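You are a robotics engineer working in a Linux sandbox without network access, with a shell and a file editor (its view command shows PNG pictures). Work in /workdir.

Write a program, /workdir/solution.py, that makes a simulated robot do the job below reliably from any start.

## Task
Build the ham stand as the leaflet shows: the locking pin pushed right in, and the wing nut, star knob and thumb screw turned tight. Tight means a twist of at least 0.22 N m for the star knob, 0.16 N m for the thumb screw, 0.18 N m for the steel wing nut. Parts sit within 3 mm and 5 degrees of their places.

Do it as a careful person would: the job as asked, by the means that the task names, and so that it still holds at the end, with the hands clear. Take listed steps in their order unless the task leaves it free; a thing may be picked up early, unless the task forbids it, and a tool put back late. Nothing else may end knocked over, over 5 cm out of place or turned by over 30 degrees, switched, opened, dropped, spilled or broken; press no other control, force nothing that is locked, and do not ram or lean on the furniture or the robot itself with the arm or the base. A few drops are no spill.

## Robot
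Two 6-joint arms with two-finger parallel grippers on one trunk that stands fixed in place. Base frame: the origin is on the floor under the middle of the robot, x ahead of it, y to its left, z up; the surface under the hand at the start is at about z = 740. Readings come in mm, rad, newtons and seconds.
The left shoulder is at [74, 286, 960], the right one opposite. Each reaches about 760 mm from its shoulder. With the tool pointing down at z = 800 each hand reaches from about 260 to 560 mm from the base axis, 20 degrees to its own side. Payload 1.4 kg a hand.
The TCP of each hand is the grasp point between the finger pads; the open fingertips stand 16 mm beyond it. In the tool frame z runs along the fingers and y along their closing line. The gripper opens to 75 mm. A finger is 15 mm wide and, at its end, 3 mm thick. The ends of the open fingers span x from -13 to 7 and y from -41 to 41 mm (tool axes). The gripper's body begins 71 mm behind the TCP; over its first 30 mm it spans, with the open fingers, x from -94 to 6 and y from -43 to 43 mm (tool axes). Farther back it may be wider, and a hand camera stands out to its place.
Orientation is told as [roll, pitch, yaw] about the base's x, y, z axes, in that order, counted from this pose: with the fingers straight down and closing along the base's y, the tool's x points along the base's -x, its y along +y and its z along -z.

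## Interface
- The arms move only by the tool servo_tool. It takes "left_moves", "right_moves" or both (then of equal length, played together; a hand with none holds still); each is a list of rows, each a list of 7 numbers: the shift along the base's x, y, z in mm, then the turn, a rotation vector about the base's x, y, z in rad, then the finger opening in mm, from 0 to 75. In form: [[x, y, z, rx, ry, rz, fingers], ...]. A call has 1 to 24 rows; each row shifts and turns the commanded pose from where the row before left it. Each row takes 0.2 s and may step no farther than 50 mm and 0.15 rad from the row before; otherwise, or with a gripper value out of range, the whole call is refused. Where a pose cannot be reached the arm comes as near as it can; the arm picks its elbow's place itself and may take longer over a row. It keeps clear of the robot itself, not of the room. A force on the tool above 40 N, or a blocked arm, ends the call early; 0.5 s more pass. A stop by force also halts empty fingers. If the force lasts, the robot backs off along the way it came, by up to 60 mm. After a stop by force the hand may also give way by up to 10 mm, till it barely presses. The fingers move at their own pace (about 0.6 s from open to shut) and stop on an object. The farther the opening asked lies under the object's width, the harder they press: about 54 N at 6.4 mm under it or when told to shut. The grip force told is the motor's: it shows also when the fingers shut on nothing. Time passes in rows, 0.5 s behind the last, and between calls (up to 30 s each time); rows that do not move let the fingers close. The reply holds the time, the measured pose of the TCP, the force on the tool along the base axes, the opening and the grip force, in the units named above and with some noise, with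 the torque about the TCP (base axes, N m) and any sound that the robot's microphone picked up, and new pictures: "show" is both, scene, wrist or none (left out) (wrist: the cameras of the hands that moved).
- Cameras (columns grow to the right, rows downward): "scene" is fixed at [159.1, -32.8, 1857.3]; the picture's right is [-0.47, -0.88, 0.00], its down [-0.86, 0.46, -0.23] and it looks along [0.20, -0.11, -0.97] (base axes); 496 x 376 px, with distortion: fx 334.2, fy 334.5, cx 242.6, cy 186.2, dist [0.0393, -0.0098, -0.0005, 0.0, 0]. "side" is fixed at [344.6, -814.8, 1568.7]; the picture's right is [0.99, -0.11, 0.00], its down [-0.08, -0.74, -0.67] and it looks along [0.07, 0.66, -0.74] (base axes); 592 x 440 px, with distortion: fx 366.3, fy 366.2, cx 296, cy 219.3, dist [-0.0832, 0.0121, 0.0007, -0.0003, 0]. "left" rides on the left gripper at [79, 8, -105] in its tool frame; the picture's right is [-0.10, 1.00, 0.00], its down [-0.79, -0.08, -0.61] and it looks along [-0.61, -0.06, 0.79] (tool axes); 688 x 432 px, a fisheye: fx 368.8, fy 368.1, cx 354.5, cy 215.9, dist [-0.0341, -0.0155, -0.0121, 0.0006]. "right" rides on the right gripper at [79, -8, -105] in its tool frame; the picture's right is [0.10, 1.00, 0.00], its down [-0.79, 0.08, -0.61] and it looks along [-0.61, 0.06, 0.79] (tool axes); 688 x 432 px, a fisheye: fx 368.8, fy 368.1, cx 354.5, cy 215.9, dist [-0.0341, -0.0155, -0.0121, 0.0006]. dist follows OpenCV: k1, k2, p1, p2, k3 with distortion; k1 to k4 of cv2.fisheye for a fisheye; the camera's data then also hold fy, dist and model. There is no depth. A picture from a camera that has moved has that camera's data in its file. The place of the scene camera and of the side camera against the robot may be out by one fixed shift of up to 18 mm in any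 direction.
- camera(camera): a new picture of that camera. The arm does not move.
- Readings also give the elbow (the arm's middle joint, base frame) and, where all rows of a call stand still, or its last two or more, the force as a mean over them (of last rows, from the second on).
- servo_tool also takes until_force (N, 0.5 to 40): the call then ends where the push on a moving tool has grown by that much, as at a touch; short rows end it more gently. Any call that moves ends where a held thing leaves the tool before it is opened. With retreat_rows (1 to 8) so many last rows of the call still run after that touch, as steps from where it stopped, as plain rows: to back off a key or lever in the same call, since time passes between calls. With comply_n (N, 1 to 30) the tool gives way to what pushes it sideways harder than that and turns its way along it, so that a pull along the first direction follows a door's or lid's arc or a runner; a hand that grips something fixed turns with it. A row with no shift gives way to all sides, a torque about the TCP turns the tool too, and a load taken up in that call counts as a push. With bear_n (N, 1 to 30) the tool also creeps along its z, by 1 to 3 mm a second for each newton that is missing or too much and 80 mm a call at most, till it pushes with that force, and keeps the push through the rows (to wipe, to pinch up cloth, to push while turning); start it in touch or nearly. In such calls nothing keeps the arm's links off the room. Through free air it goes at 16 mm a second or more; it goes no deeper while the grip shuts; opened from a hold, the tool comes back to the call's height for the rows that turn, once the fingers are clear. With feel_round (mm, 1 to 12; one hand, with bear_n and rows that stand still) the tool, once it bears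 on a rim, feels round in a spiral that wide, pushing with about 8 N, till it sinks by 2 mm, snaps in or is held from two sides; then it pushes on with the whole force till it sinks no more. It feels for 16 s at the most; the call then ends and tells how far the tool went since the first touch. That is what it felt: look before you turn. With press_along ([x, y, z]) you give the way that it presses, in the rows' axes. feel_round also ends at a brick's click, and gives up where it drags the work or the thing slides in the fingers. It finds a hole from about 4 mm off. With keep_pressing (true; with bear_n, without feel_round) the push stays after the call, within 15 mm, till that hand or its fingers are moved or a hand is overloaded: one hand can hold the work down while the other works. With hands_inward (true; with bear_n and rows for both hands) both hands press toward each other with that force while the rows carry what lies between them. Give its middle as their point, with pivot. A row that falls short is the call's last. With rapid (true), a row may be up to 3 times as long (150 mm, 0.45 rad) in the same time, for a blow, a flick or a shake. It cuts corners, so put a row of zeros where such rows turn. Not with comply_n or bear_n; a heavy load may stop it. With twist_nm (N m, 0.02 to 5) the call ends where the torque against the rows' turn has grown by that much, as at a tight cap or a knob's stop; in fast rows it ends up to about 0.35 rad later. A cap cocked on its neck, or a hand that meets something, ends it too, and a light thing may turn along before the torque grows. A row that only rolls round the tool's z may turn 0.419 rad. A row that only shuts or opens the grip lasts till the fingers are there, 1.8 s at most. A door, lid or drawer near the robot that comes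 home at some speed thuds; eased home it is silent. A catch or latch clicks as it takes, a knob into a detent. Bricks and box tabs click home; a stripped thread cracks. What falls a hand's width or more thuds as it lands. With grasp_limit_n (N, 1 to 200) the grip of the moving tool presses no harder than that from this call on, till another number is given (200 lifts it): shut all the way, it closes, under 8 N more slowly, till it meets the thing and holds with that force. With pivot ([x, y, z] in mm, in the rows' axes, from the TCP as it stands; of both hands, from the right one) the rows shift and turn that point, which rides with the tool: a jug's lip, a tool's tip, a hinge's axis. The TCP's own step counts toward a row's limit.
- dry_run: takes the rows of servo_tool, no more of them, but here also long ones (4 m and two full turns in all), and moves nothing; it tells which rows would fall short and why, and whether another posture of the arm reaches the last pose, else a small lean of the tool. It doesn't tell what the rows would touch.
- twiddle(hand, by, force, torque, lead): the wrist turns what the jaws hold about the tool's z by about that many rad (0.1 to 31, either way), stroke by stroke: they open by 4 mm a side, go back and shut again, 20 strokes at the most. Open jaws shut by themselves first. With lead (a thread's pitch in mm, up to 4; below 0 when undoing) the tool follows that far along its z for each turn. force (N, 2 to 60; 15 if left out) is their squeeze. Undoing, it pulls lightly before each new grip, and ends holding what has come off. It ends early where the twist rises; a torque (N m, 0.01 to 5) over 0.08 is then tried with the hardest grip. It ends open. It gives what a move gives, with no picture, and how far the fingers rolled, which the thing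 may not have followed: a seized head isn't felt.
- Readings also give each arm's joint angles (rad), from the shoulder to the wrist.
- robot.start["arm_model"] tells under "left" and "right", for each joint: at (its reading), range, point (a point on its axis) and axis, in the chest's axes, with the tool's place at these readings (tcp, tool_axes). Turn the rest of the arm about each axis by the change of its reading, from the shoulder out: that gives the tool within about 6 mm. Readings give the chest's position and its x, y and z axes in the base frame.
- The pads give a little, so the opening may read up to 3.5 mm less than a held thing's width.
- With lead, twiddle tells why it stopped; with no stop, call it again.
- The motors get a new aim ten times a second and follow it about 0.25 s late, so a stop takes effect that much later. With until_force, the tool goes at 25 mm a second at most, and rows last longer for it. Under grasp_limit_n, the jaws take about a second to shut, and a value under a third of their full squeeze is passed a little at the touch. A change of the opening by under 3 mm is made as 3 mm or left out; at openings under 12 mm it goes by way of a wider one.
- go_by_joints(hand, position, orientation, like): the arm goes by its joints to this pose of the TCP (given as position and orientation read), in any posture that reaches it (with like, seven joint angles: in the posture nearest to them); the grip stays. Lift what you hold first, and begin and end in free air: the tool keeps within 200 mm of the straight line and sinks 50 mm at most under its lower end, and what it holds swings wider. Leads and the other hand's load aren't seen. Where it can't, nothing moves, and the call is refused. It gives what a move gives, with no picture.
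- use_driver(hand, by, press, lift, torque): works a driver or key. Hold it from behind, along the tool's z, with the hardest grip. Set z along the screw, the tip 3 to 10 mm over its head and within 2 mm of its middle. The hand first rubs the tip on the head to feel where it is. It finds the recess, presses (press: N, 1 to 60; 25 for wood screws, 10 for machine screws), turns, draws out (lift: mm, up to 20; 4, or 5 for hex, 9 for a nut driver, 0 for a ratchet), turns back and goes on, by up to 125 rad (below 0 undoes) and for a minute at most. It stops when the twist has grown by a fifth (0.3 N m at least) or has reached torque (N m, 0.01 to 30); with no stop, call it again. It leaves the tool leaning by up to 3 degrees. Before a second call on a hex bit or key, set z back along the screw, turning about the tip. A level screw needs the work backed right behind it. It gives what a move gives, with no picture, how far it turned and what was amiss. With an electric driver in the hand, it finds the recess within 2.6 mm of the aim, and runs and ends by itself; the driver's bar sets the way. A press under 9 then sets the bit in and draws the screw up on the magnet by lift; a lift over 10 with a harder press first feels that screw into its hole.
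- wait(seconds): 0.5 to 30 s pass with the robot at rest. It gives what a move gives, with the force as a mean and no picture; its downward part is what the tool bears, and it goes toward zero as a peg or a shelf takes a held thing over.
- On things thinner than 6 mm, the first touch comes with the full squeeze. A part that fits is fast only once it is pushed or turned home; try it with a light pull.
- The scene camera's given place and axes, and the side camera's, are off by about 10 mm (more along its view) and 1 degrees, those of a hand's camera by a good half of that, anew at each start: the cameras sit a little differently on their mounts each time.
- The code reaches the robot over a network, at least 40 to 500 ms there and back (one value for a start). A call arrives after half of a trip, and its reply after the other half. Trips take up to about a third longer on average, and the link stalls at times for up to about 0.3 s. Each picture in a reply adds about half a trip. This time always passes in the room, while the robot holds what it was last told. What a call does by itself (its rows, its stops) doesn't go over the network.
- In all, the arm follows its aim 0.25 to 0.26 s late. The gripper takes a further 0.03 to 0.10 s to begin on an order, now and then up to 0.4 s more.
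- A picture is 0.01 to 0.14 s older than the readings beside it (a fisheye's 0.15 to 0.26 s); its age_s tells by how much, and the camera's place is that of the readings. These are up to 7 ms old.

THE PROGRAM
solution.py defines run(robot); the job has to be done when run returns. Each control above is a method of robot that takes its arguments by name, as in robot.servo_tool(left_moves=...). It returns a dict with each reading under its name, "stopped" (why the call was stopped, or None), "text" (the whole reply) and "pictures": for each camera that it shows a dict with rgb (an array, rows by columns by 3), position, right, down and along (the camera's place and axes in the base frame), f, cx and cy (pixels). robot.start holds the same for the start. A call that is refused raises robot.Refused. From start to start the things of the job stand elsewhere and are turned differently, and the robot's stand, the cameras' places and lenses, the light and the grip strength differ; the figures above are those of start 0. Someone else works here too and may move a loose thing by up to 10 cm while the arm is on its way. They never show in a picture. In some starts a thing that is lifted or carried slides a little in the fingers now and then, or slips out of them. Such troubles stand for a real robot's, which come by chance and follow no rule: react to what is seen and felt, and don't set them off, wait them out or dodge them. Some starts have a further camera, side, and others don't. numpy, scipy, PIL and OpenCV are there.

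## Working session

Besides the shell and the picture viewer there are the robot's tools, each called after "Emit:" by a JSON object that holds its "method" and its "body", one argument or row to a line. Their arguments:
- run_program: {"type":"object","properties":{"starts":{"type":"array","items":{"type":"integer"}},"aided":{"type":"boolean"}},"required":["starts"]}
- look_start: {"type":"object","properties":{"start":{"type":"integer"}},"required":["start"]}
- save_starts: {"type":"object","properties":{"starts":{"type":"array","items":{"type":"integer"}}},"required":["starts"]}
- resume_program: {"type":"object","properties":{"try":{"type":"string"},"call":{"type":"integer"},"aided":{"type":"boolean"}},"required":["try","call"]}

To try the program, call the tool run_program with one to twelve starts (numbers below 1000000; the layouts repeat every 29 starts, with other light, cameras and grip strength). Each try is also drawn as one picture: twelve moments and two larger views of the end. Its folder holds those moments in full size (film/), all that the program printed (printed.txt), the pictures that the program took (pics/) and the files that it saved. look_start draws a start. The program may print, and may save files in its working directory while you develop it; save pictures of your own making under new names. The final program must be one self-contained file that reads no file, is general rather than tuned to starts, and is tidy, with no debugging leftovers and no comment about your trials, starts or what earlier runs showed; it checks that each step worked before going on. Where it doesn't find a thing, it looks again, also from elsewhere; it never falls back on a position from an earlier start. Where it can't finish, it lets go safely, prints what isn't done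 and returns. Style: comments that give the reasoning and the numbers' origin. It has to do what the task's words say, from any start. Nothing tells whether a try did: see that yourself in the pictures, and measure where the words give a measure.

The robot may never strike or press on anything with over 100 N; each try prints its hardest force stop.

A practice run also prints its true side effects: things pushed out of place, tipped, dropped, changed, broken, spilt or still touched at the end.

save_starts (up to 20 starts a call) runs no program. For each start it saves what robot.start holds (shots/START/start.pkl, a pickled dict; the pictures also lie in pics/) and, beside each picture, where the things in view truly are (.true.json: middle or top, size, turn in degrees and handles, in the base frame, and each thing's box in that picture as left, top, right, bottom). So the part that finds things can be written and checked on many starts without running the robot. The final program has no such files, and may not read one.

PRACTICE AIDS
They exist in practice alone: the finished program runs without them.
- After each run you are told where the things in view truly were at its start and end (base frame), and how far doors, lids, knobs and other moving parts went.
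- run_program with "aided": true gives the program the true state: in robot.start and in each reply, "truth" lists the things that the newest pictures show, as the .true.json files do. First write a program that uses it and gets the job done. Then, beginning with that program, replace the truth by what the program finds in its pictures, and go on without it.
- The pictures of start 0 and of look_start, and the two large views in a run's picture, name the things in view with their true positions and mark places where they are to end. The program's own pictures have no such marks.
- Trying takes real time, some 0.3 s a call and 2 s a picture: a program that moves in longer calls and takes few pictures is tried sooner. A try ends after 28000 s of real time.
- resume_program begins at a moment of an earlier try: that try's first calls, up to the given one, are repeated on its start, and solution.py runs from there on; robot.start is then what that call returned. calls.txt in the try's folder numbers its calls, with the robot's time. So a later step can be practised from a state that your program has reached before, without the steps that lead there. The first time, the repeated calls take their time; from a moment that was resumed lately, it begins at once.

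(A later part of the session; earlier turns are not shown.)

```bash
cd /workdir && cat src/e_arm.py src/f_bench.py
```

```text
# ------------------------------------------------------------------ the arms
# Link lengths and joint ranges are those of robot.start["arm_model"]. The
# third of the seven joint readings never moves and is left out.

LOWER = np.array([-2.583, -1.535, 0.035, -1.535, 0.035, -2.059])
UPPER = np.array([3.019, 2.059, 3.054, 1.535, 3.106, 2.059])
TOOL_DOWN = np.diag([-1.0, 1.0, -1.0])
UPPER_ARM, FOREARM, FOREARM_BEND = 264.0, np.hypot(245, 60), np.arctan2(60, 245)
WRIST_DROP, WRIST_IN_TOOL = 74.0, np.array([-44, 0, -166.3])
OPEN = 75.0


def about_axis(axis, angle):
    return Rotation.from_rotvec(np.reshape(angle, (-1, 1)) * axis).as_matrix().reshape(*np.shape(angle), 3, 3)


def forward(side, joints):
    """Tool poses, and the shoulder, elbow and two wrist points, for any stack of joint angles."""
    q1, q2, q3, q4, q5, q6 = np.moveaxis(joints, -1, 0)
    yaw, fore, hand = -side * q1, q2 + q3 - np.pi / 2 - FOREARM_BEND, q2 + q3 + q4 - np.pi
    out = np.cumsum([20 + 0 * q1, UPPER_ARM * np.sin(q2), FOREARM * np.cos(fore), -WRIST_DROP * np.sin(hand)], axis=0)
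    up = np.cumsum([960 + 0 * q1, UPPER_ARM * np.cos(q2), -FOREARM * np.sin(fore), -WRIST_DROP * np.cos(hand)], axis=0)
    points = np.moveaxis(np.stack([60 + out * np.cos(yaw), 300 * side + out * np.sin(yaw), up], axis=-1), 0, -2)
    tools = np.zeros((*np.shape(q1), 4, 4))
    tools[..., :3, :3] = (about_axis(Z, yaw) @ about_axis(Y, hand) @ about_axis(X, side * (q5 - np.pi / 2))
                          @ about_axis(Z, side * q6) @ TOOL_DOWN)
    tools[..., :3, 3] = points[..., 3, :] - tools[..., :3, :3] @ WRIST_IN_TOOL
    tools[..., 3, 3] = 1
    return tools, points


def inverse(side, tools):
    """Joint angles for any stack of tool poses, and their room to the nearest limit (below 0: out of reach)."""
    wrist = tools[..., :3, 3] + tools[..., :3, :3] @ WRIST_IN_TOOL - (60, 300 * side, 960)
    yaw = np.arctan2(wrist[..., 1], wrist[..., 0])
    cos, sin = np.cos(yaw)[..., None], np.sin(yaw)[..., None]
    x, y, z = np.moveaxis(tools[..., :3, :3] @ TOOL_DOWN, -2, 0)
    x, y = cos * x + sin * y, cos * y - sin * x
    hand = np.arctan2(x[..., 2], z[..., 2])
    out = np.hypot(wrist[..., 0], wrist[..., 1]) - 20 + WRIST_DROP * np.sin(hand)
    up = wrist[..., 2] + WRIST_DROP * np.cos(hand)
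    fold = (out ** 2 + up ** 2 - UPPER_ARM ** 2 - FOREARM ** 2) / (2 * UPPER_ARM * FOREARM)
    elbow = np.arccos(fold.clip(-1, 1))
    q2 = np.arctan2(out, up) - np.arctan2(FOREARM * np.sin(elbow), UPPER_ARM + FOREARM * np.cos(elbow))
    q3 = elbow + FOREARM_BEND
    joints = np.stack([-side * yaw, q2, q3, wrap(hand + np.pi - q2 - q3),
                       np.pi / 2 - side * np.arcsin(y[..., 2].clip(-1, 1)),
                       side * np.arctan2(y[..., 0], y[..., 1])], axis=-1)
    # A nearly straight elbow, a wrist folded by 80 degrees and a wrist over the shoulder count as limits too.
    return joints, np.min([np.minimum(joints - LOWER, UPPER - joints).min(axis=-1), 2 * (0.95 - fold),
                           1.4 - abs(joints[..., 4] - np.pi / 2), wrist[..., 0] / 200 - 0.1], axis=0)


def jacobian(side, joints):
    """The tool's twist in its own axes for a turn of each joint."""
    tools = forward(side, joints + np.vstack([np.zeros(6), 1e-5 * np.eye(6)]))[0]
    change = inv(tools[0]) @ tools[1:] / 1e-5
    return np.vstack([change[:, :3, 3].T, change[:, 2, 1], change[:, 0, 2], change[:, 1, 0]])


def gravity(side, joints):
    """Torque of the arm's weight on each joint in N m, from rough link masses."""
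    tools, points = forward(side, joints + np.vstack([np.zeros(6), 1e-5 * np.eye(6)]))
    energy = points[..., 2] @ [0, 1.25, 0.7, 0.6] + 0.7 * apply(tools, [(-40, 0, -90)])[:, 0, 2]
    return -9.81e-3 * (energy[1:] - energy[0]) / 1e-5


def tool_pose(place, yaw=0.0, pitch=0.0):
    """The fingers point down, then lean forward by pitch; then all turns about the vertical."""
    return pose(place, rot(yaw * Z) @ rot(-pitch * Y) @ TOOL_DOWN)


class Arm:
    """One arm, steered by the true angles of its links.

    A link stands off its motor by a zero error, by the gear's play and by
    sag; these are learnt from pictures. A motor stands off its command by
    friction; that is learnt from the readings.
    """

    # Half the play and the friction lag (at no load, and per N m) in rad, from slow test moves.
    PLAY = np.array([3.1, 1.5, 0.5, 2.2, 5.2, 8.5]) / 1000
    FRICTION = np.array([6.5, 4, 4, 11, 12, 14]) / 1000
    LOAD_FRICTION = np.array([0, 2.1, 2.6, 5, 16, 0]) / 1000
    # What the model leaves unexplained; it changes as a joint moves.
    WOBBLE = np.array([1.5, 1.5, 2, 3, 4, 4]) / 1000

    def __init__(self, robot, belief, name):
        self.robot, self.belief, self.name = robot, belief, name
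        self.side = side = 1 if name == "left" else -1
        self.errors = np.concatenate([np.zeros(6), self.PLAY, np.zeros(12)])
        self.slot = belief.join(self, np.concatenate([
            [0.03] * 6, 0.4 * self.PLAY + 0.0005, [1e-6, 0.001, 0.002, 0.01, 0.01, 1e-6], self.WOBBLE]))
        # The camera's place as told; its true mount is off by some mm, most along its view.
        along = unit(np.array([-0.6094, -0.0599 * side, 0.7906]))
        down = unit(np.cross(along, [-0.0978 * side, 0.9952, 0]))
        self.told_mount = pose((79, 7.85 * side, -104.85), np.column_stack([np.cross(down, along), down, along]))
        self.camera = Frame(belief, self, self.told_mount, [3.5, 3.5, 7, 0.008, 0.008, 0.008])
        self.slack = np.zeros(6)        # where each link is within its play, -1 to 1
        self.drag = np.zeros((2, 6))    # lag beyond the friction model, going down and up
        self.held, self.grip, self.order = None, None, OPEN
        self.motors = self.command = self.read_motors(robot.start)
        self.read(robot.start)

    # -- where it is

    def read_motors(self, reply):
        axes = Rotation.from_euler("xyz", reply[self.name + "_orientation"]).as_matrix() @ TOOL_DOWN
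        by_pose = inverse(self.side, pose(reply[self.name + "_position"], axes))[0]
        # Both kinds of reading carry some 0.5 mrad of noise.
        return (by_pose + np.delete(reply[self.name + "_joint angles"], 2)) / 2

    def read(self, reply):
        self.opening, self.squeeze = reply[self.name + "_opening"], reply[self.name + "_gripper_force"]
        self.force = np.array(reply[self.name + "_ft_force"])
        self.track(self.read_motors(reply))

    def track(self, motors):
        """Takes up a move of the motors: the play first, then the links follow."""
        step, self.motors = motors - self.motors, motors
        self.slack = (self.slack - step / self.errors[6:12].clip(0.0005)).clip(-1, 1)
        self.shake(np.exp(-abs(step) / 0.4))

    def shake(self, keep=np.zeros(6)):
        wobble = slice(self.slot.stop - 6, self.slot.stop)
        self.belief.fade(wobble, keep, np.diag(self.WOBBLE ** 2 * (1 - keep ** 2)))
        self.errors[-6:] *= keep

    def features(self, motors, slack):
        return np.hstack([np.eye(6), np.diag(slack), np.diag(gravity(self.side, motors)), np.eye(6)])

    @property
    def joints(self):
        return self.motors + self.features(self.motors, self.slack) @ self.errors

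    @property
    def pose(self):
        return forward(self.side, self.joints)[0]

    def slopes(self):
        out = np.zeros((6, len(self.belief.covariance)))
        out[:, self.slot] = jacobian(self.side, self.joints) @ self.features(self.motors, self.slack)
        return out

    def correct(self, step):
        self.errors += step

    def solve(self, tools):
        """Link angles for tool poses, and the room that they leave the motors."""
        joints, room = inverse(self.side, tools)
        motors = joints - self.errors[:6]
        return joints, np.minimum(room, np.minimum(motors - LOWER, UPPER - motors).min(axis=-1))

    # -- moving it

    def lag(self, motors, way):
        """How far the command must lead motors that go this way (-1, 1; 0 leaves them at ease)."""
        friction = self.FRICTION + self.LOAD_FRICTION * abs(gravity(self.side, motors))
        return way * friction + (self.drag[0] * (1 - way) + self.drag[1] * (1 + way)) / 2

    def send(self, commands, opening=None, **options):
        """Plays motor commands, a row each unless the step is too long. Returns why it stopped, if it did."""
        self.order = self.order if opening is None else opening
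        steps = [self.command]
        for command in commands:
            command = command.clip(LOWER + 0.003, UPPER - 0.003)
            distance, angle = apart(*forward(self.side, np.array([steps[-1], command]))[0])
            count = int(max(distance / 42, angle / 0.125, abs(command - steps[-1]).max() / 0.125)) + 1
            steps += list(np.linspace(steps[-1], command, count + 1)[1:])
        for first in range(0, len(steps) - 1, 24):
            part = np.array(steps[first:first + 25])
            tools = forward(self.side, part)[0]
            rows = [[*(b[:3, 3] - a[:3, 3]), *rotvec(b[:3, :3] @ a[:3, :3].T), self.order]
                    for a, b in zip(tools, tools[1:])]
            reply = self.robot.servo_tool(**{self.name + "_moves": np.array(rows).tolist()}, **options)
            if not reply["stopped"]:
                for command in part[1:-1]:  # the way the motors took decides where the play lies
                    low, high = (command - self.lag(command, way) for way in (1, -1))
                    if ((self.motors < low - 0.02) | (self.motors > high + 0.02)).any():
                        self.track(self.motors.clip(low - 0.02, high + 0.02))
            self.read(reply)
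            self.command, self.reply = part[-1], reply
            if reply["stopped"]:
                self.command = self.motors
                return reply["stopped"]
        return None

    def commands(self, path):
        """Motor commands that take the links through these angles, and the way each motor goes last."""
        out, way, here = [], np.zeros(6), self.joints
        motors, slack = self.motors, self.slack
        for joints in path:
            moving = abs(joints - here) > 0.0003
            turn = np.where(moving, np.sign(joints - here), way)
            slack = np.where(moving, -turn, slack)
            if (turn != way).any() and not out:  # take up the friction first, so that all joints start together
                out.append(motors + self.lag(motors, turn))
            way, here = turn, np.where(moving, joints, here)
            motors = np.where(moving, joints - self.features(motors, slack) @ self.errors, motors)
            motors = np.where(moving, joints - self.features(motors, slack) @ self.errors, motors)
            out.append(motors + self.lag(motors, way))
        return out, way, motors

    def follow(self, path, opening=None, free=True, **options):
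        """Moves along link angles. In free air the lag that remains is friction, and is learnt."""
        start = self.motors
        commands, way, _ = self.commands(path)
        stopped = self.send(commands + commands[-1:], opening, **options)
        if free and not stopped:
            extra = self.command - self.motors - self.lag(self.motors, way)
            extra = np.where((way * (self.motors - start) > 0.002) | (way * extra > 0), extra.clip(-0.015, 0.015), 0)
            self.drag += extra * np.array([np.where(way < 0, 0.8, 0.2), np.where(way > 0, 0.8, 0.2)]) * abs(way)
        return stopped

    def relax(self, opening=None, **options):
        """Sets the command where the motors are, so that they neither press nor creep."""
        return self.send([self.motors + self.lag(self.motors, np.zeros(6))], opening, **options)

    def line(self, goal, step=8.0):
        """Link angles along the straight line to a tool pose."""
        start = self.pose
        distance, angle = apart(start, goal)
        count = int(max(distance / step, angle * 150 / step)) + 1
        return self.solve(np.array([between(start, goal, k / count) for k in range(1, count + 1)]))[0]

    def settle(self, goal, within=0.5, point=(0, 0, 0)):
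        """Brings the tool to a pose near by, till a point of it is within so many mm."""
        for _ in range(5):
            miss = inv(goal) @ self.pose
            if norm(apply(miss, point) - point) < within and norm(rotvec(miss)) < 0.012 * within:
                break
            if self.follow(self.line(goal)):
                break
        self.relax()

    def look(self):
        self.relax(show="wrist")
        return View(self.reply["pictures"][self.name])


# ------------------------------------------------------------------ the bench

class Trouble(Exception):
    """A step did not work."""


# The robot's own stand: the slab that carries the shoulders, and the pole.
STAND = [Solid(box((-300, 135), both(420), (0, 900))), Solid(box((-300, 40), both(90), (0, 2000)))]
# Balls along an arm: shares of its shoulder, elbow and two wrist points, and radii.
LINK_SHARES = np.array([[1 - s, s, 0, 0] for s in (0, 0.25, 0.5, 0.75)] + [[0, 1 - s, s, 0] for s in np.linspace(0, 1, 6)]
                       + [[0, 0, 0, 1]])
LINK_RADII = np.array([45, 38, 38, 38, 45, 45, 45, 42, 40, 40, 40])
ROUGH_HAND = np.array([(-44, 0, -130, 36), (20, 0, -130, 22), (87, 0, -115, 40), (-5, 0, 0, 20)]
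                      + [(x, y, z, r) for x, z, r in ((-70, -68, 30), (-20, -62, 34), (-8, -10, 26)) for y in (-35, 35)])


class Bench:
    """Both arms and the things on the table: seeing them, and moving among them."""

    def __init__(self, robot):
        self.belief, self.things = Belief(), {}
        self.table = Frame(self.belief, None, np.eye(4), np.zeros(6))
        # Until the table is surveyed the hands stay above its tallest part and near the robot.
        self.floor, self.area = TABLE + 190, np.array([[150, -700], [900, 520]])
        self.left, self.right = self.arms = [Arm(robot, self.belief, name) for name in ("left", "right")]
        self.rng = np.random.default_rng(0)
        for arm in self.arms:
            self.find_mount(arm, View(robot.start["pictures"][arm.name]))

    def other(self, arm):
        return self.right if arm is self.left else self.left

    def add(self, kind):
        if kind not in self.things:
            self.things[kind] = Thing(self.table, kind)
        return self.things[kind]

    # -- seeing

    def find_mount(self, arm, view):
        """The fingers in the picture tell how the camera sits on the hand."""
        seen = inv(arm.camera.local)
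        slopes = -adjoint(arm.camera.local) @ arm.camera.slopes_in(arm)
        prior = self.belief.predict(slopes) + np.diag([0.3, 0.1, 0.3, 0.002, 0.002, 0.002]) ** 2
        fit = Fit(view, fingers(round(arm.opening, 1)), seen, prior, [(PALM, seen, 2)])
        if fit.support > 0.5:
            self.belief.learn(slopes, prior, fit.twist, fit.covariance)
        return fit

    def screens(self, arm, thing=None):
        """What may hide a thing from a hand's camera."""
        back = inv(arm.camera.pose)
        out = [(model, back @ hand.pose, margin) for hand, margin in ((arm, 0.8), (self.other(arm), 4))
               for model in (fingers(round(2 * hand.opening) / 2), PALM)]
        return out + [(other.model, back @ other.pose, -0.3) for other in self.things.values() if other is not thing]

    def fit(self, arm, view, thing, screens=None, turn=np.eye(4)):
        seen = inv(arm.camera.pose) @ thing.pose @ turn
        slopes = adjoint(inv(turn)) @ thing.slopes_in(arm.camera)
        # No fit is better than the model and the lens: some 0.1 mm and 0.2 % of the distance.
        middle = apply(seen, thing.model.middle)
        sight = seen[:3, :3].T @ middle
        floor = np.diag([0.1] * 3 + [0.1 / thing.model.radius] * 3) ** 2
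        floor[:3, :3] += 0.002 ** 2 * np.outer(sight, sight)
        carry = adjoint(pose(thing.model.middle))
        prior = self.belief.predict(slopes) + carry @ floor @ carry.T
        fit = Fit(view, thing.model, seen, prior, screens or self.screens(arm, thing))
        fit.slopes, fit.prior = slopes, prior
        return fit

    def observe(self, arm, view, thing, least=0.4, screens=None):
        """Corrects the belief by a thing's edges in a new picture; tells whether they were there."""
        fit = self.fit(arm, view, thing, screens)
        found = fit.count > 8 and fit.support > least and fit.surprise < 40
        if found:
            self.belief.learn(fit.slopes, fit.prior, fit.twist, fit.covariance)
        return found

    # -- keeping clear

    def clearance(self, arm, joints, opening, ignore=(), load=None):
        """The least gap in mm between the arm and anything else, for a stack of joint angles.

        load is (kind, pose in the tool) of a thing in the hand.
        """
        tools, points = forward(arm.side, joints)
        balls = hand_balls(round(opening))
        if load:
            balls = np.vstack([balls, np.pad(apply(load[1], load[0].skin), ((0, 0), (0, 1)))])
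        links = LINK_SHARES @ points
        centres = np.concatenate([apply(tools, balls[:, :3]), links[:, 4:]], axis=1)
        radii = np.r_[balls[:, 3], LINK_RADII[4:]]
        gaps = np.minimum(centres[..., 2] - self.floor, self.area[1, 1] - centres[..., 1])  # a wall is on the left
        for thing in self.things.values():
            if thing not in ignore and thing is not arm.held:
                near = ((centres - thing.middle) ** 2).sum(axis=-1) < (thing.model.radius + 30 + radii) ** 2
                if near.any():
                    gaps[near] = np.minimum(gaps[near], thing.model.gap(apply(inv(thing.pose), centres[near])))
        gaps = (gaps - radii).min(axis=1)
        hand = np.concatenate([apply(tools, ROUGH_HAND[:, :3]), links[:, 4:]], axis=1)
        radii = np.r_[ROUGH_HAND[:, 3], LINK_RADII[4:]]
        for solid in STAND:
            gaps = np.minimum(gaps, (solid.distance(hand) - radii).min(axis=1))
        # The hand must also miss its own arm, up to the middle of the forearm.
        own = np.linalg.norm(hand[:, :len(ROUGH_HAND), None] - links[:, None, :8], axis=-1)
        gaps = np.minimum(gaps, (own - ROUGH_HAND[:, 3:] - LINK_RADII[:8]).min(axis=(1, 2)) + 10)
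        other = self.other(arm)
        if other not in ignore:
            tool, points = forward(other.side, other.joints)
            body = np.vstack([apply(tool, ROUGH_HAND[:, :3]), LINK_SHARES @ points])
            spans = cdist(hand.reshape(-1, 3), body) - np.r_[ROUGH_HAND[:, 3], LINK_RADII]
            gaps = np.minimum(gaps, (spans.min(axis=1).reshape(len(joints), -1) - radii).min(axis=1) - 10)
        return gaps

    def route(self, arm, goal, opening):
        """Corners of a path in joint space that keeps 20 mm off, as far as its ends allow."""
        start = arm.joints
        load = (arm.held.kind, arm.held.local) if arm.held else None
        ends = self.clearance(arm, np.array([start, goal]), opening, load=load)
        lever = np.array([450, 450, 400, 250, 180, 100])

        def length(a, b):
            return np.linalg.norm((a - b) * lever, axis=-1)

        def free(a, b):
            joints = np.linspace(a, b, int(length(a, b) / 15) + 2)[1:]
            wanted = np.minimum(20, np.minimum(ends[0] + 0.15 * length(joints, start),
                                               ends[1] + 0.15 * length(joints, goal)) - 1.5)
            return all((self.clearance(arm, joints[k::3], opening, load=load) >= wanted[k::3]).all()
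                       for k in range(min(3, len(joints))))

        trees = [[[start]], [[goal]]]  # each node is the path from its root
        path = [start, goal] if free(start, goal) else None
        for attempt in range(400):
            if path:
                break
            # Ways round lead mostly upward: shoulder back, elbow open.
            aim = start + self.rng.uniform(-0.1, 1.1) * (goal - start)
            aim += min(0.3 + attempt / 40, 2) * self.rng.normal([0, -0.25, -0.05, 0, 0, 0], 0.25)
            aim[1:4] -= 0 if attempt % 2 else (0.05, 0.15, -0.1)
            if abs(inverse(arm.side, forward(arm.side, aim)[0])[0] - aim).max() > 1e-6 or \
                    arm.solve(forward(arm.side, aim)[0])[1] < 0.04:
                continue
            joined = []
            for tree in trees:
                for branch in sorted(tree, key=lambda nodes: length(nodes[-1], aim))[:2]:
                    if free(branch[-1], aim):
                        tree.append(branch + [aim])
                        joined.append(tree[-1])
                        break
            if len(joined) == 2:
                path = joined[0] + joined[1][-2::-1]
        if not path:
            raise Trouble(f"the {arm.name} arm finds no free way")
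        for k in range(len(path) - 2, 0, -1):
            if free(path[k - 1], path[k + 1]):
                del path[k]
        return path

    def travel(self, arm, goal, opening=None):
        """Goes to link angles by a free way."""
        for _ in range(3):
            corners = self.route(arm, goal, max(arm.opening, opening or 0))
            path = []
            for a, b in zip(corners, corners[1:]):
                # Short first and last steps keep the arm from swinging wide.
                count = int(abs(b - a).max() / 0.08) + 3
                shares = np.linspace(0, 1, count + 1)[1:]
                path += list(a + (b - a) * (0.15 * shares + 0.85 * shares ** 2 * (3 - 2 * shares))[:, None])
            if not arm.follow(path, opening, free=False) and abs(arm.joints - goal).max() < 0.06:
                return
            arm.relax()
        raise Trouble(f"the {arm.name} arm is stopped on its way")
```

```bash
cd /workdir && cat src/g_search.py dev/build.sh dev/m1.py dev/rec.py dev/tools.py dev/env.py dev/s1.py
```

```text
# ------------------------------------------------------------------ finding things

def ramp(values, low, high):
    return ((values - low) / (high - low)).clip(0, 1)


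class Shot:
    """A picture with the state of the arm that took it, kept for searching."""

    def __init__(self, arm, view):
        self.arm, self.view, self.state = arm, view, (arm.motors, arm.slack)
        hand = inv(arm.camera.local)
        self.screens = [(fingers(round(2 * arm.opening) / 2), hand, 1.5), (PALM, hand, 1.5)]
        self.clear = ~(self.cover(*self.screens[0][:2]) | self.cover(*self.screens[1][:2]))
        self.camera = arm.camera.pose

    @contextlib.contextmanager
    def revisit(self):
        """Thinks of the arm as it stood for this picture."""
        arm = self.arm
        now, (arm.motors, arm.slack) = (arm.motors, arm.slack), self.state
        arm.shake()
        yield
        arm.motors, arm.slack = now
        arm.shake()

    def cover(self, model, seen):
        """The pixels that a model covers, with a rim of 3 px."""
        mask = np.zeros(self.view.rgb.shape[:2], np.uint8)
        for solid in model.solids:
            ends = solid.points[[edge[:2] for edge in solid.edges]]
            points = apply(seen, np.linspace(ends[:, 0], ends[:, 1], 9).reshape(-1, 3))
            points = points[points[:, 2] > 5]
            if len(points):
                cv2.fillConvexPoly(mask, cv2.convexHull(self.view.project(points).astype(np.int32)), 1)
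        return cv2.dilate(mask, np.ones((7, 7), np.uint8)) > 0

    def at(self, image, points):
        """Values of an image at a grid of points of the room, and whether each is in view."""
        pixels = self.view.project(apply(inv(self.camera), points))
        return sample(image, pixels), self.view.inside(pixels) & (sample(self.clear.astype(np.uint8), pixels) > 0)

    def colours(self, green):
        """How wooden, steely and dark each pixel is against the table's green.

        Red over green exceeds the table's by 0.15 on steel and 0.45 on wood;
        green over blue by 0.4 on wood; the knob is a third as bright.
        """
        light, red, yellow = np.moveaxis(self.view.channels - green, 2, 0)
        wood = ramp(red, 0.15, 0.3) * ramp(yellow, 0.05, 0.2)
        dark = ramp(-light, 0.6, 0.95) * (1 - wood)
        return {"wood": wood, "dark": dark, "steel": ramp(red, 0.04, 0.11) * (1 - wood) * (1 - dark)}


def level_grid(low, high, cell, height):
    x, y = np.meshgrid(np.arange(low[0], high[0], cell), np.arange(low[1], high[1], cell), indexing="ij")
    return np.dstack([x, y, np.full(x.shape, height)])


class Finder:
    """Searches the table for things by colour and shape, and confirms them by their edges."""

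    # Inward swing, reach, pitch and inward turn of the hand for a round of pictures. Together
    # they show each spot of the table at least twice; 1000 mm up the hand passes over everything.
    ROUND = [(60, 300, 0, -70), (45, 250, 10, -35), (25, 380, 10, 10), (-15, 350, 10, 105),
             (0, 300, 10, -20), (-15, 350, 0, -70)]

    def __init__(self, bench):
        self.bench, self.green = bench, {}

    def station(self, arm, swing, reach, pitch, turn, height=1000):
        yaw = -arm.side * swing * DEG
        place = (60 + reach * np.cos(yaw), 300 * arm.side + reach * np.sin(yaw), height)
        return arm.solve(tool_pose(place, yaw, pitch * DEG) @ yawed(arm.side * turn * DEG))[0]

    def park(self, arm):
        goal = self.station(arm, -10, 220, 10, 0, 1020)
        if abs(arm.joints - goal).max() > 0.1:
            self.bench.travel(arm, goal)

    def round(self):
        shots = []
        for arm in self.bench.arms:
            self.park(self.bench.other(arm))
            for station in self.ROUND:
                with contextlib.suppress(Trouble):
                    self.bench.travel(arm, self.station(arm, *station), 0)  # shut fingers hide the least
                    shots.append(Shot(arm, arm.look()))
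        return shots

    def survey(self):
        """Finds the board, learns the arms' errors from it, and then finds all else."""
        bench, shots = self.bench, self.round()
        self.find_table(shots)
        self.find_board(shots)
        for arm in bench.arms[::-1]:
            self.park(bench.other(arm))
            for _ in range(5):
                with contextlib.suppress(Trouble):
                    bench.travel(arm, self.telling_view(arm))
                    view = arm.look()
                    bench.observe(arm, view, bench.things[BOARD])
                    shots.append(Shot(arm, view))
        for shot in shots:
            with shot.revisit():
                shot.camera = shot.arm.camera.pose
        self.find_table(shots)
        for kind in (LEAFLET, HOLDER, ARM, POST, PIN, RING, REST, KNOB, SCREW, NUT):
            self.find(kind, shots)
        bench.floor = TABLE
        return shots

    def find_table(self, shots):
        """The table's colour in each camera, and where that colour ends."""
        grid = level_grid((100, -900), (1100, 900), 8, TABLE)
        votes = np.zeros(grid.shape[:2])
        for arm in self.bench.arms:
            seen = [(shot, *shot.at(shot.view.channels, grid)) for shot in shots if shot.arm is arm]
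            # Nothing else there has so little red in it as the table.
            middle = (abs(grid[..., :2] - (450, 0)) < (250, 450)).all(axis=-1)
            colours = np.vstack([values[ok & middle] for _, values, ok in seen])
            self.green[arm] = np.median(colours[colours[:, 1] < np.percentile(colours[:, 1], 60)], axis=0)
            for shot, values, ok in seen:
                votes += ok * np.where(abs(values - self.green[arm])[..., 1:].max(axis=-1) < 0.07, 1, -1)
        rows, columns = np.nonzero(cv2.erode((votes > 0).astype(np.uint8), np.ones((5, 5), np.uint8)))
        self.bench.area = np.percentile(grid[rows, columns, :2], [0.2, 99.8], axis=0) + [[-16], [16]]

    def find_board(self, shots):
        bench = self.bench
        guess = self.candidates(BOARD, shots)[0][1]
        shots = sorted(shots, key=lambda shot: -self.share(shot, BOARD, guess))
        # Before they are calibrated, the cameras are up to 20 mm and some degrees off.
        ends = [self.weigh(BOARD, guess @ turn, shots, [10, 10, 8, 0.03, 0.03, 0.04]) for turn in BOARD.alike]
        board = bench.add(BOARD)
        bench.table.blur([15, 15, 0, 0, 0, 0.04], guess)
        board.lay(max(ends, key=lambda end: end[0])[1], 0.1, 0.0005)
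        count = 0
        for shot in shots:
            if self.share(shot, BOARD, board.pose) > 0.3:
                with shot.revisit():
                    count += bench.observe(shot.arm, shot.view, board, 0.5, shot.screens)
        if count < 3:
            raise Trouble("the board is not found")

    def telling_view(self, arm):
        """Link angles that show the board and at which the arm's pose is least sure."""
        bench, board = self.bench, self.bench.things[BOARD]
        joints = bench.rng.uniform([-0.4, -0.8, 0.7, -0.6, 0.6, -1.8], [1.1, 1.0, 2.4, 1.4, 2.5, 1.8], (3000, 6))
        tools = forward(arm.side, joints)[0]
        seen = apply(inv(tools @ arm.camera.local), board.middle[None])[:, 0]
        # The middle of the picture's free half lies 16 degrees above its centre.
        good = (unit(seen) @ (0, -0.28, 0.96) > 0.95) & (seen[:, 2] < 480) & (tools[:, 0, 3] < 520)
        joints = joints[good & (arm.solve(tools)[1] > 0.08)][:60]
        joints = joints[bench.clearance(arm, joints, arm.opening) > 20]
        if not len(joints):
            raise Trouble("no view of the board")
        doubts = []
        for angles in joints:
            slopes = arm.features(angles, np.sign(arm.joints - angles))[:, :-6]
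            doubt = slopes @ bench.belief.covariance[arm.slot, arm.slot][:-6, :-6] @ slopes.T
            lever = np.diag([1, 1, 1, 150, 150, 150]) @ jacobian(arm.side, angles)
            doubts.append(np.trace(lever @ doubt @ lever.T))
        return joints[np.argmax(doubts)]

    def share(self, shot, kind, where):
        return shot.at(shot.view.channels, apply(where, kind.skin)[None])[1].mean()

    def candidates(self, kind, shots, area=None):
        """Poses at which the thing's colour fills its cross-sections and ends at their rims, best first."""
        images = []
        for shot in shots:  # what is explained by a known thing says nothing
            colours = shot.colours(self.green[shot.arm])
            known = np.zeros(shot.clear.shape, np.float32)
            for other in self.bench.things.values():
                if other.kind is not kind:
                    covered = shot.cover(other.model, inv(shot.camera) @ other.pose)
                    known = np.maximum(known, covered * (1 if other.kind is LEAFLET else colours[other.kind.colour]))
            images.append(np.dstack([colours[kind.colour], 1 - known]).astype(np.float32))
        low, high = self.bench.area if area is None else np.clip(area, *self.bench.area)
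        cell = float(np.clip(kind.model.radius / 18, 2.5, 8))
        pad = int((kind.model.radius + 30) / cell)
        yaws = np.linspace(0, 2 * np.pi, int(np.clip(kind.model.radius / 2, 24, 72)), endpoint=False)
        rng, found = np.random.default_rng(0), []
        for rest in kind.rests + kind.perches:
            rest = shifted(rest, -apply(rest, kind.model.middle) * (1, 1, 0))
            levels = []
            for height in np.percentile(apply(rest, kind.skin)[:, 2], [15, 50, 85]) - 1:
                grid, total, weight = level_grid(low, high, cell, height), 0.02, 0.3
                for shot, image in zip(shots, images):
                    values, ok = shot.at(image, grid)
                    trust = ok * values[..., 1] * 300 ** 2 / ((grid - shot.camera[:3, 3]) ** 2).sum(axis=-1)
                    total, weight = total + trust * values[..., 0], weight + trust
                local = level_grid((-pad * cell,) * 2, (pad * cell,) * 2, cell, height)
                inside = kind.model.gap(apply(inv(rest), local)) < 1.5
                away = cv2.distanceTransform((~inside).astype(np.uint8), cv2.DIST_L2, 3) * cell
                rim = (away > cell) & (away < 8 + 2 * cell)
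                levels.append((np.pad((total / weight) ** 1.5, 2 * pad, constant_values=0.2).astype(np.float32),
                               [rng.permutation(local[part])[:70] for part in (inside, rim)]))
            # Only spots with much of the colour about them are worth all the turns.
            size = 2 * int(0.4 * kind.model.radius / cell) + 3
            dense = cv2.blur(sum(level for level, _ in levels), (size, size))[2 * pad:-2 * pad, 2 * pad:-2 * pad]
            dense -= 0.7 * cv2.blur(dense, (3 * size, 3 * size))
            i, j = np.unravel_index(np.argsort(-dense, axis=None)[:2500], dense.shape)
            scores = np.zeros((len(yaws), len(i)))
            for score, yaw in zip(scores, yaws):
                for level, parts in levels:
                    for sign, points in zip((1, -1), parts):
                        steps = np.round(apply(yawed(yaw), points)[:, :2] / cell).astype(int) + 2 * pad
                        cells = (i * level.shape[1] + j)[:, None] + steps @ (level.shape[1], 1)
                        score += sign * level.ravel()[cells].mean(axis=1) / len(levels)
            for _ in range(3):
                k, n = np.unravel_index(scores.argmax(), scores.shape)
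                found.append((scores[k, n], yawed(yaws[k], grid[i[n], j[n]] * (1, 1, 0)) @ rest))
                near = np.hypot(i - i[n], j - j[n]) * cell < 0.3 * kind.model.radius + 8
                for turn in kind.same:
                    twin = found[-1][1] @ turn @ inv(rest)
                    if twin[2, 2] > 0.9:
                        scores[np.outer(abs(wrap(yaws - heading(twin[:3, 0]))) < 0.7, near)] = -1
        return sorted(found, key=lambda entry: -entry[0])

    def weigh(self, kind, where, shots, sigma=None):
        """Fits a guess in the three best pictures; gives the evidence and the mean of the fitted poses."""
        middle = apply(where, kind.model.middle)
        shots = sorted(shots, key=lambda shot: -self.share(shot, kind, where) / norm(shot.camera[:3, 3] - middle))[:3]
        size = max(kind.model.radius / 70, 1)
        root = adjoint(inv(where) @ pose(middle)) * (sigma or [3 * size, 3 * size, 1.5, 0.012, 0.012, 0.12 / size])
        fits = []
        for shot in shots:
            back = inv(shot.camera)
            screens = shot.screens + [(other.model, back @ other.pose, -0.3)
                                      for other in self.bench.things.values() if other.kind is not kind]
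            fits.append(Fit(shot.view, kind.model, back @ where, root @ root.T, screens))
        weights = np.array([max(fit.evidence, 0) + 1e-3 for fit in fits])
        moved = where @ from_twist(weights @ [fit.twist for fit in fits] / weights.sum())
        turn = rotvec(moved[:3, :3] @ where[:3, :3].T)[2]
        where = shifted(turned(where, middle, turn * Z), (apply(moved, kind.model.middle) - middle) * (1, 1, 0))
        return sum(fit.evidence for fit in fits) / max(sum(fit.count for fit in fits), 10), where

    def find(self, kind, shots, area=None):
        """Looks for a thing in some pictures and, if it is there, believes so."""
        guesses = self.candidates(kind, shots, area)
        best, answer = 0.25, None
        for score, guess in guesses[:5]:
            if score > max(0.7 * guesses[0][0], 0.1):
                for turn in kind.alike:
                    evidence, where = self.weigh(kind, guess @ turn, shots)
                    if evidence + score > best:
                        best, answer = evidence + score, where
        if answer is not None:
            self.bench.add(kind).lay(answer, 3, min(4 / kind.model.radius, 0.15))
        return answer is not None
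#!/bin/bash
# build.sh main.py : dev build of solution.py
cd /workdir; cat src/*.py dev/tools.py dev/rec.py "$@" > solution.py; python -m py_compile solution.py
def run(robot):
    robot=Recorder(robot);B=Bench(robot);F=Finder(B);spy(B,False)
    try:
        F.survey();print(B.area.ravel().round(),' | '.join(versus(t,robot.truth) for t in B.things.values()),'missing',11-len(B.things))
    finally: robot.save()


# ======================= dev only
class Recorder:
    def __init__(s,robot):
        s.robot=robot;s.start=robot.start;s.Refused=robot.Refused;s.log=[('start',{},s.strip(robot.start))];s.truth={};s.take(robot.start);s.t0=time.time();s.spent=0
    def take(s,r):
        for t in r.get('truth',[]): s.truth[t['name']]=t
    def strip(s,r):
        r=dict(r);r['pictures']={k:{**v,'rgb':cv2.imencode('.png',np.asarray(v['rgb']))[1]} for k,v in (r.get('pictures') or {}).items() if k in('left','right')};return r
    def __getattr__(s,name):
        def call(**kw):
            t=time.time();r=getattr(s.robot,name)(**kw);s.spent+=time.time()-t;s.take(r);s.log.append((name,kw,s.strip(r)));s.last=r
            if r.get('stopped'): print(f'  [{len(s.log)-1}] STOP',r['stopped'][:150])
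            return r
        return call
    def save(s):
        pickle.dump(s.log,open('rec.pkl','wb'));print(f'calls {len(s.log)} pics {sum(l[0]=="camera" for l in s.log)} real {time.time()-s.t0:.0f} robot {s.spent:.0f} clock {s.log[-1][2].get("clock")}')
class EndOfLog(BaseException): pass
class Replay:
    Refused=RuntimeError
    def __init__(s,run):
        s.all=pickle.load(open(glob.glob(f'/workdir/runs/{run}/rec.pkl')[0],'rb'));s.log=s.all[:1];s.truth={};s.start=s.undo(s.all[0][2])
    def undo(s,r):
        for t in r.get('truth',[]): s.truth[t['name']]=t
        r=dict(r);r['pictures']={k:{**v,'rgb':cv2.imdecode(v['rgb'],-1)} for k,v in r['pictures'].items()};return r
    def __getattr__(s,name):
        def call(**kw):
            if len(s.log)>=len(s.all) or s.all[len(s.log)][0]!=name: print('log ends/differs at',len(s.log),name);raise EndOfLog
            s.log.append(s.all[len(s.log)]);s.last=s.undo(s.log[-1][2]);return s.last
        return call
    def save(s): pass
TRUE_NAMES={'board':'stand board','wing nut':'steel wing nut','holder':'pine holder'}
def versus(thing,truth):
    t=truth.get(TRUE_NAMES.get(thing.kind.name,thing.kind.name))
    if not t: return f'{thing.kind.name}: no truth {thing.middle.round()} {heading(thing.pose[:3,0])/DEG:.0f}'
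    d=thing.middle-t['centre'];per={'star knob':60,'upright':180}.get(thing.kind.name,360)
    return f"{thing.kind.name[-6:]} {d[0]:.0f},{d[1]:.0f},{d[2]:.0f} {wrap(heading(thing.pose[:3,0])/DEG-t['yaw'],per):.0f}"
def spy(B,verbose=True):
    o=B.fit;B.last={}
    def fit(arm,view,thing,screens=None,turn=np.eye(4)):
        f=o(arm,view,thing,screens,turn);B.last[thing.kind]=f
        if verbose: print(f'{arm.name[0]}:{thing.kind.name[-4:]} {f.support:.2f}/{f.count:.0f}/{f.surprise:.0f}',end='; ')
        return f
    B.fit=fit
import glob,pickle,json,sys,time,os
np.set_printoptions(precision=3,suppress=True,linewidth=200)
def overlay(view,items,z=2,crop=None,pad=15,gam=0.75,flip=True,size=None,label='',thin=1):
    """items: (model, seen, others)"""
    P=[Edges(view,m,s,o,2).pixels[::thin] for m,s,o in items]
    A=np.vstack(P+[np.zeros((0,2))])
    if crop is None:
        if len(A)==0: crop=(0,0,688,432)
        else: crop=(*np.maximum(A.min(0)-pad,0).astype(int),*np.minimum(A.max(0)+pad,view.size).astype(int))
    x0,y0,x1,y1=crop
    if size: z=min(size[0]/(x1-x0),size[1]/(y1-y0))
    m=cv2.resize(view.rgb[y0:y1,x0:x1],None,fx=z,fy=z,interpolation=cv2.INTER_CUBIC)
    m=(255*(m/255.)**gam).astype(np.uint8)
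    for k,p in enumerate(P):
        for u,v in (p-[x0,y0]+0.5)*z-0.5:
            cv2.circle(m,(int(u*8),int(v*8)),5,[(255,0,0),(0,0,255),(255,0,255),(0,255,255),(255,255,0)][k%5],-1,cv2.LINE_AA,3)
    if flip: m=np.ascontiguousarray(m[::-1,::-1])
    cv2.putText(m,str(label),(3,14),0,0.5,(255,255,0))
    return m
def rectify(view,S,xr,yr,z=8,grid=5,label=''):
    "plane z=0 of the frame S (in camera)"
    u,v=np.meshgrid(np.arange(xr[0],xr[1],1/z),np.arange(yr[1],yr[0],-1/z))
    px=view.project(apply(S,np.dstack([u,v,0*u]))).astype(np.float32)
    m=cv2.remap(view.rgb,px[...,0],px[...,1],cv2.INTER_CUBIC);m=(255*(m/255.)**.7).astype(np.uint8)
    for x in range(int(np.ceil(xr[0]/grid))*grid,xr[1],grid):
        for y in range(int(np.ceil(yr[0]/grid))*grid,yr[1],grid):
            cv2.circle(m,(int((x-xr[0])*z),int((yr[1]-y)*z)),1,(255,0,0) if x==0 or y==0 else (0,0,255),-1)
    cv2.putText(m,str(label),(3,14),0,0.5,(255,255,0));return m
import glob,pickle,json,sys,time,os
_src=''.join(open(f).read() for f in sorted(glob.glob('/workdir/src/*.py')))
open('/workdir/all.py','w').write(_src);exec(compile(_src,'/workdir/all.py','exec'),globals())
exec(open('/workdir/dev/tools.py').read())
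sys.path.insert(0,'/workdir/dev')
from sheet import sheet
def pics(run):
    return [l for l in pickle.load(open(glob.glob(f'/workdir/runs/{run}*/log.pkl')[0],'rb')) if l[0]=='pic']
exec(open('/workdir/dev/rec.py').read())
from env import *
for run in sys.argv[1:]:
    R=Replay(run);B=Bench(R);F=Finder(B);t=time.time();spy(B)
    if run.startswith('012'):
        shots=F.round();F.find_table(shots);F.find_board(shots)
        for shot in shots:
            with shot.revisit(): shot.camera = shot.arm.camera.pose
        F.find_table(shots)
        for kind in (LEAFLET, HOLDER, ARM, POST, PIN, RING, REST, KNOB, SCREW, NUT):F.find(kind, shots)
    else: shots=F.survey()
    print();print(run,B.area.ravel().round(),round(time.time()-t),'s',' | '.join(versus(t,R.truth) for t in B.things.values()),'missing',11-len(B.things))
    out=[overlay(s.view,[(t.model,inv(s.camera)@t.pose,s.screens) for t in B.things.values()],z=1,crop=(0,0,688,432),thin=2) for s in shots]
    sheet([out[i] for i in(0,2,4,6,8,10)],2)
```

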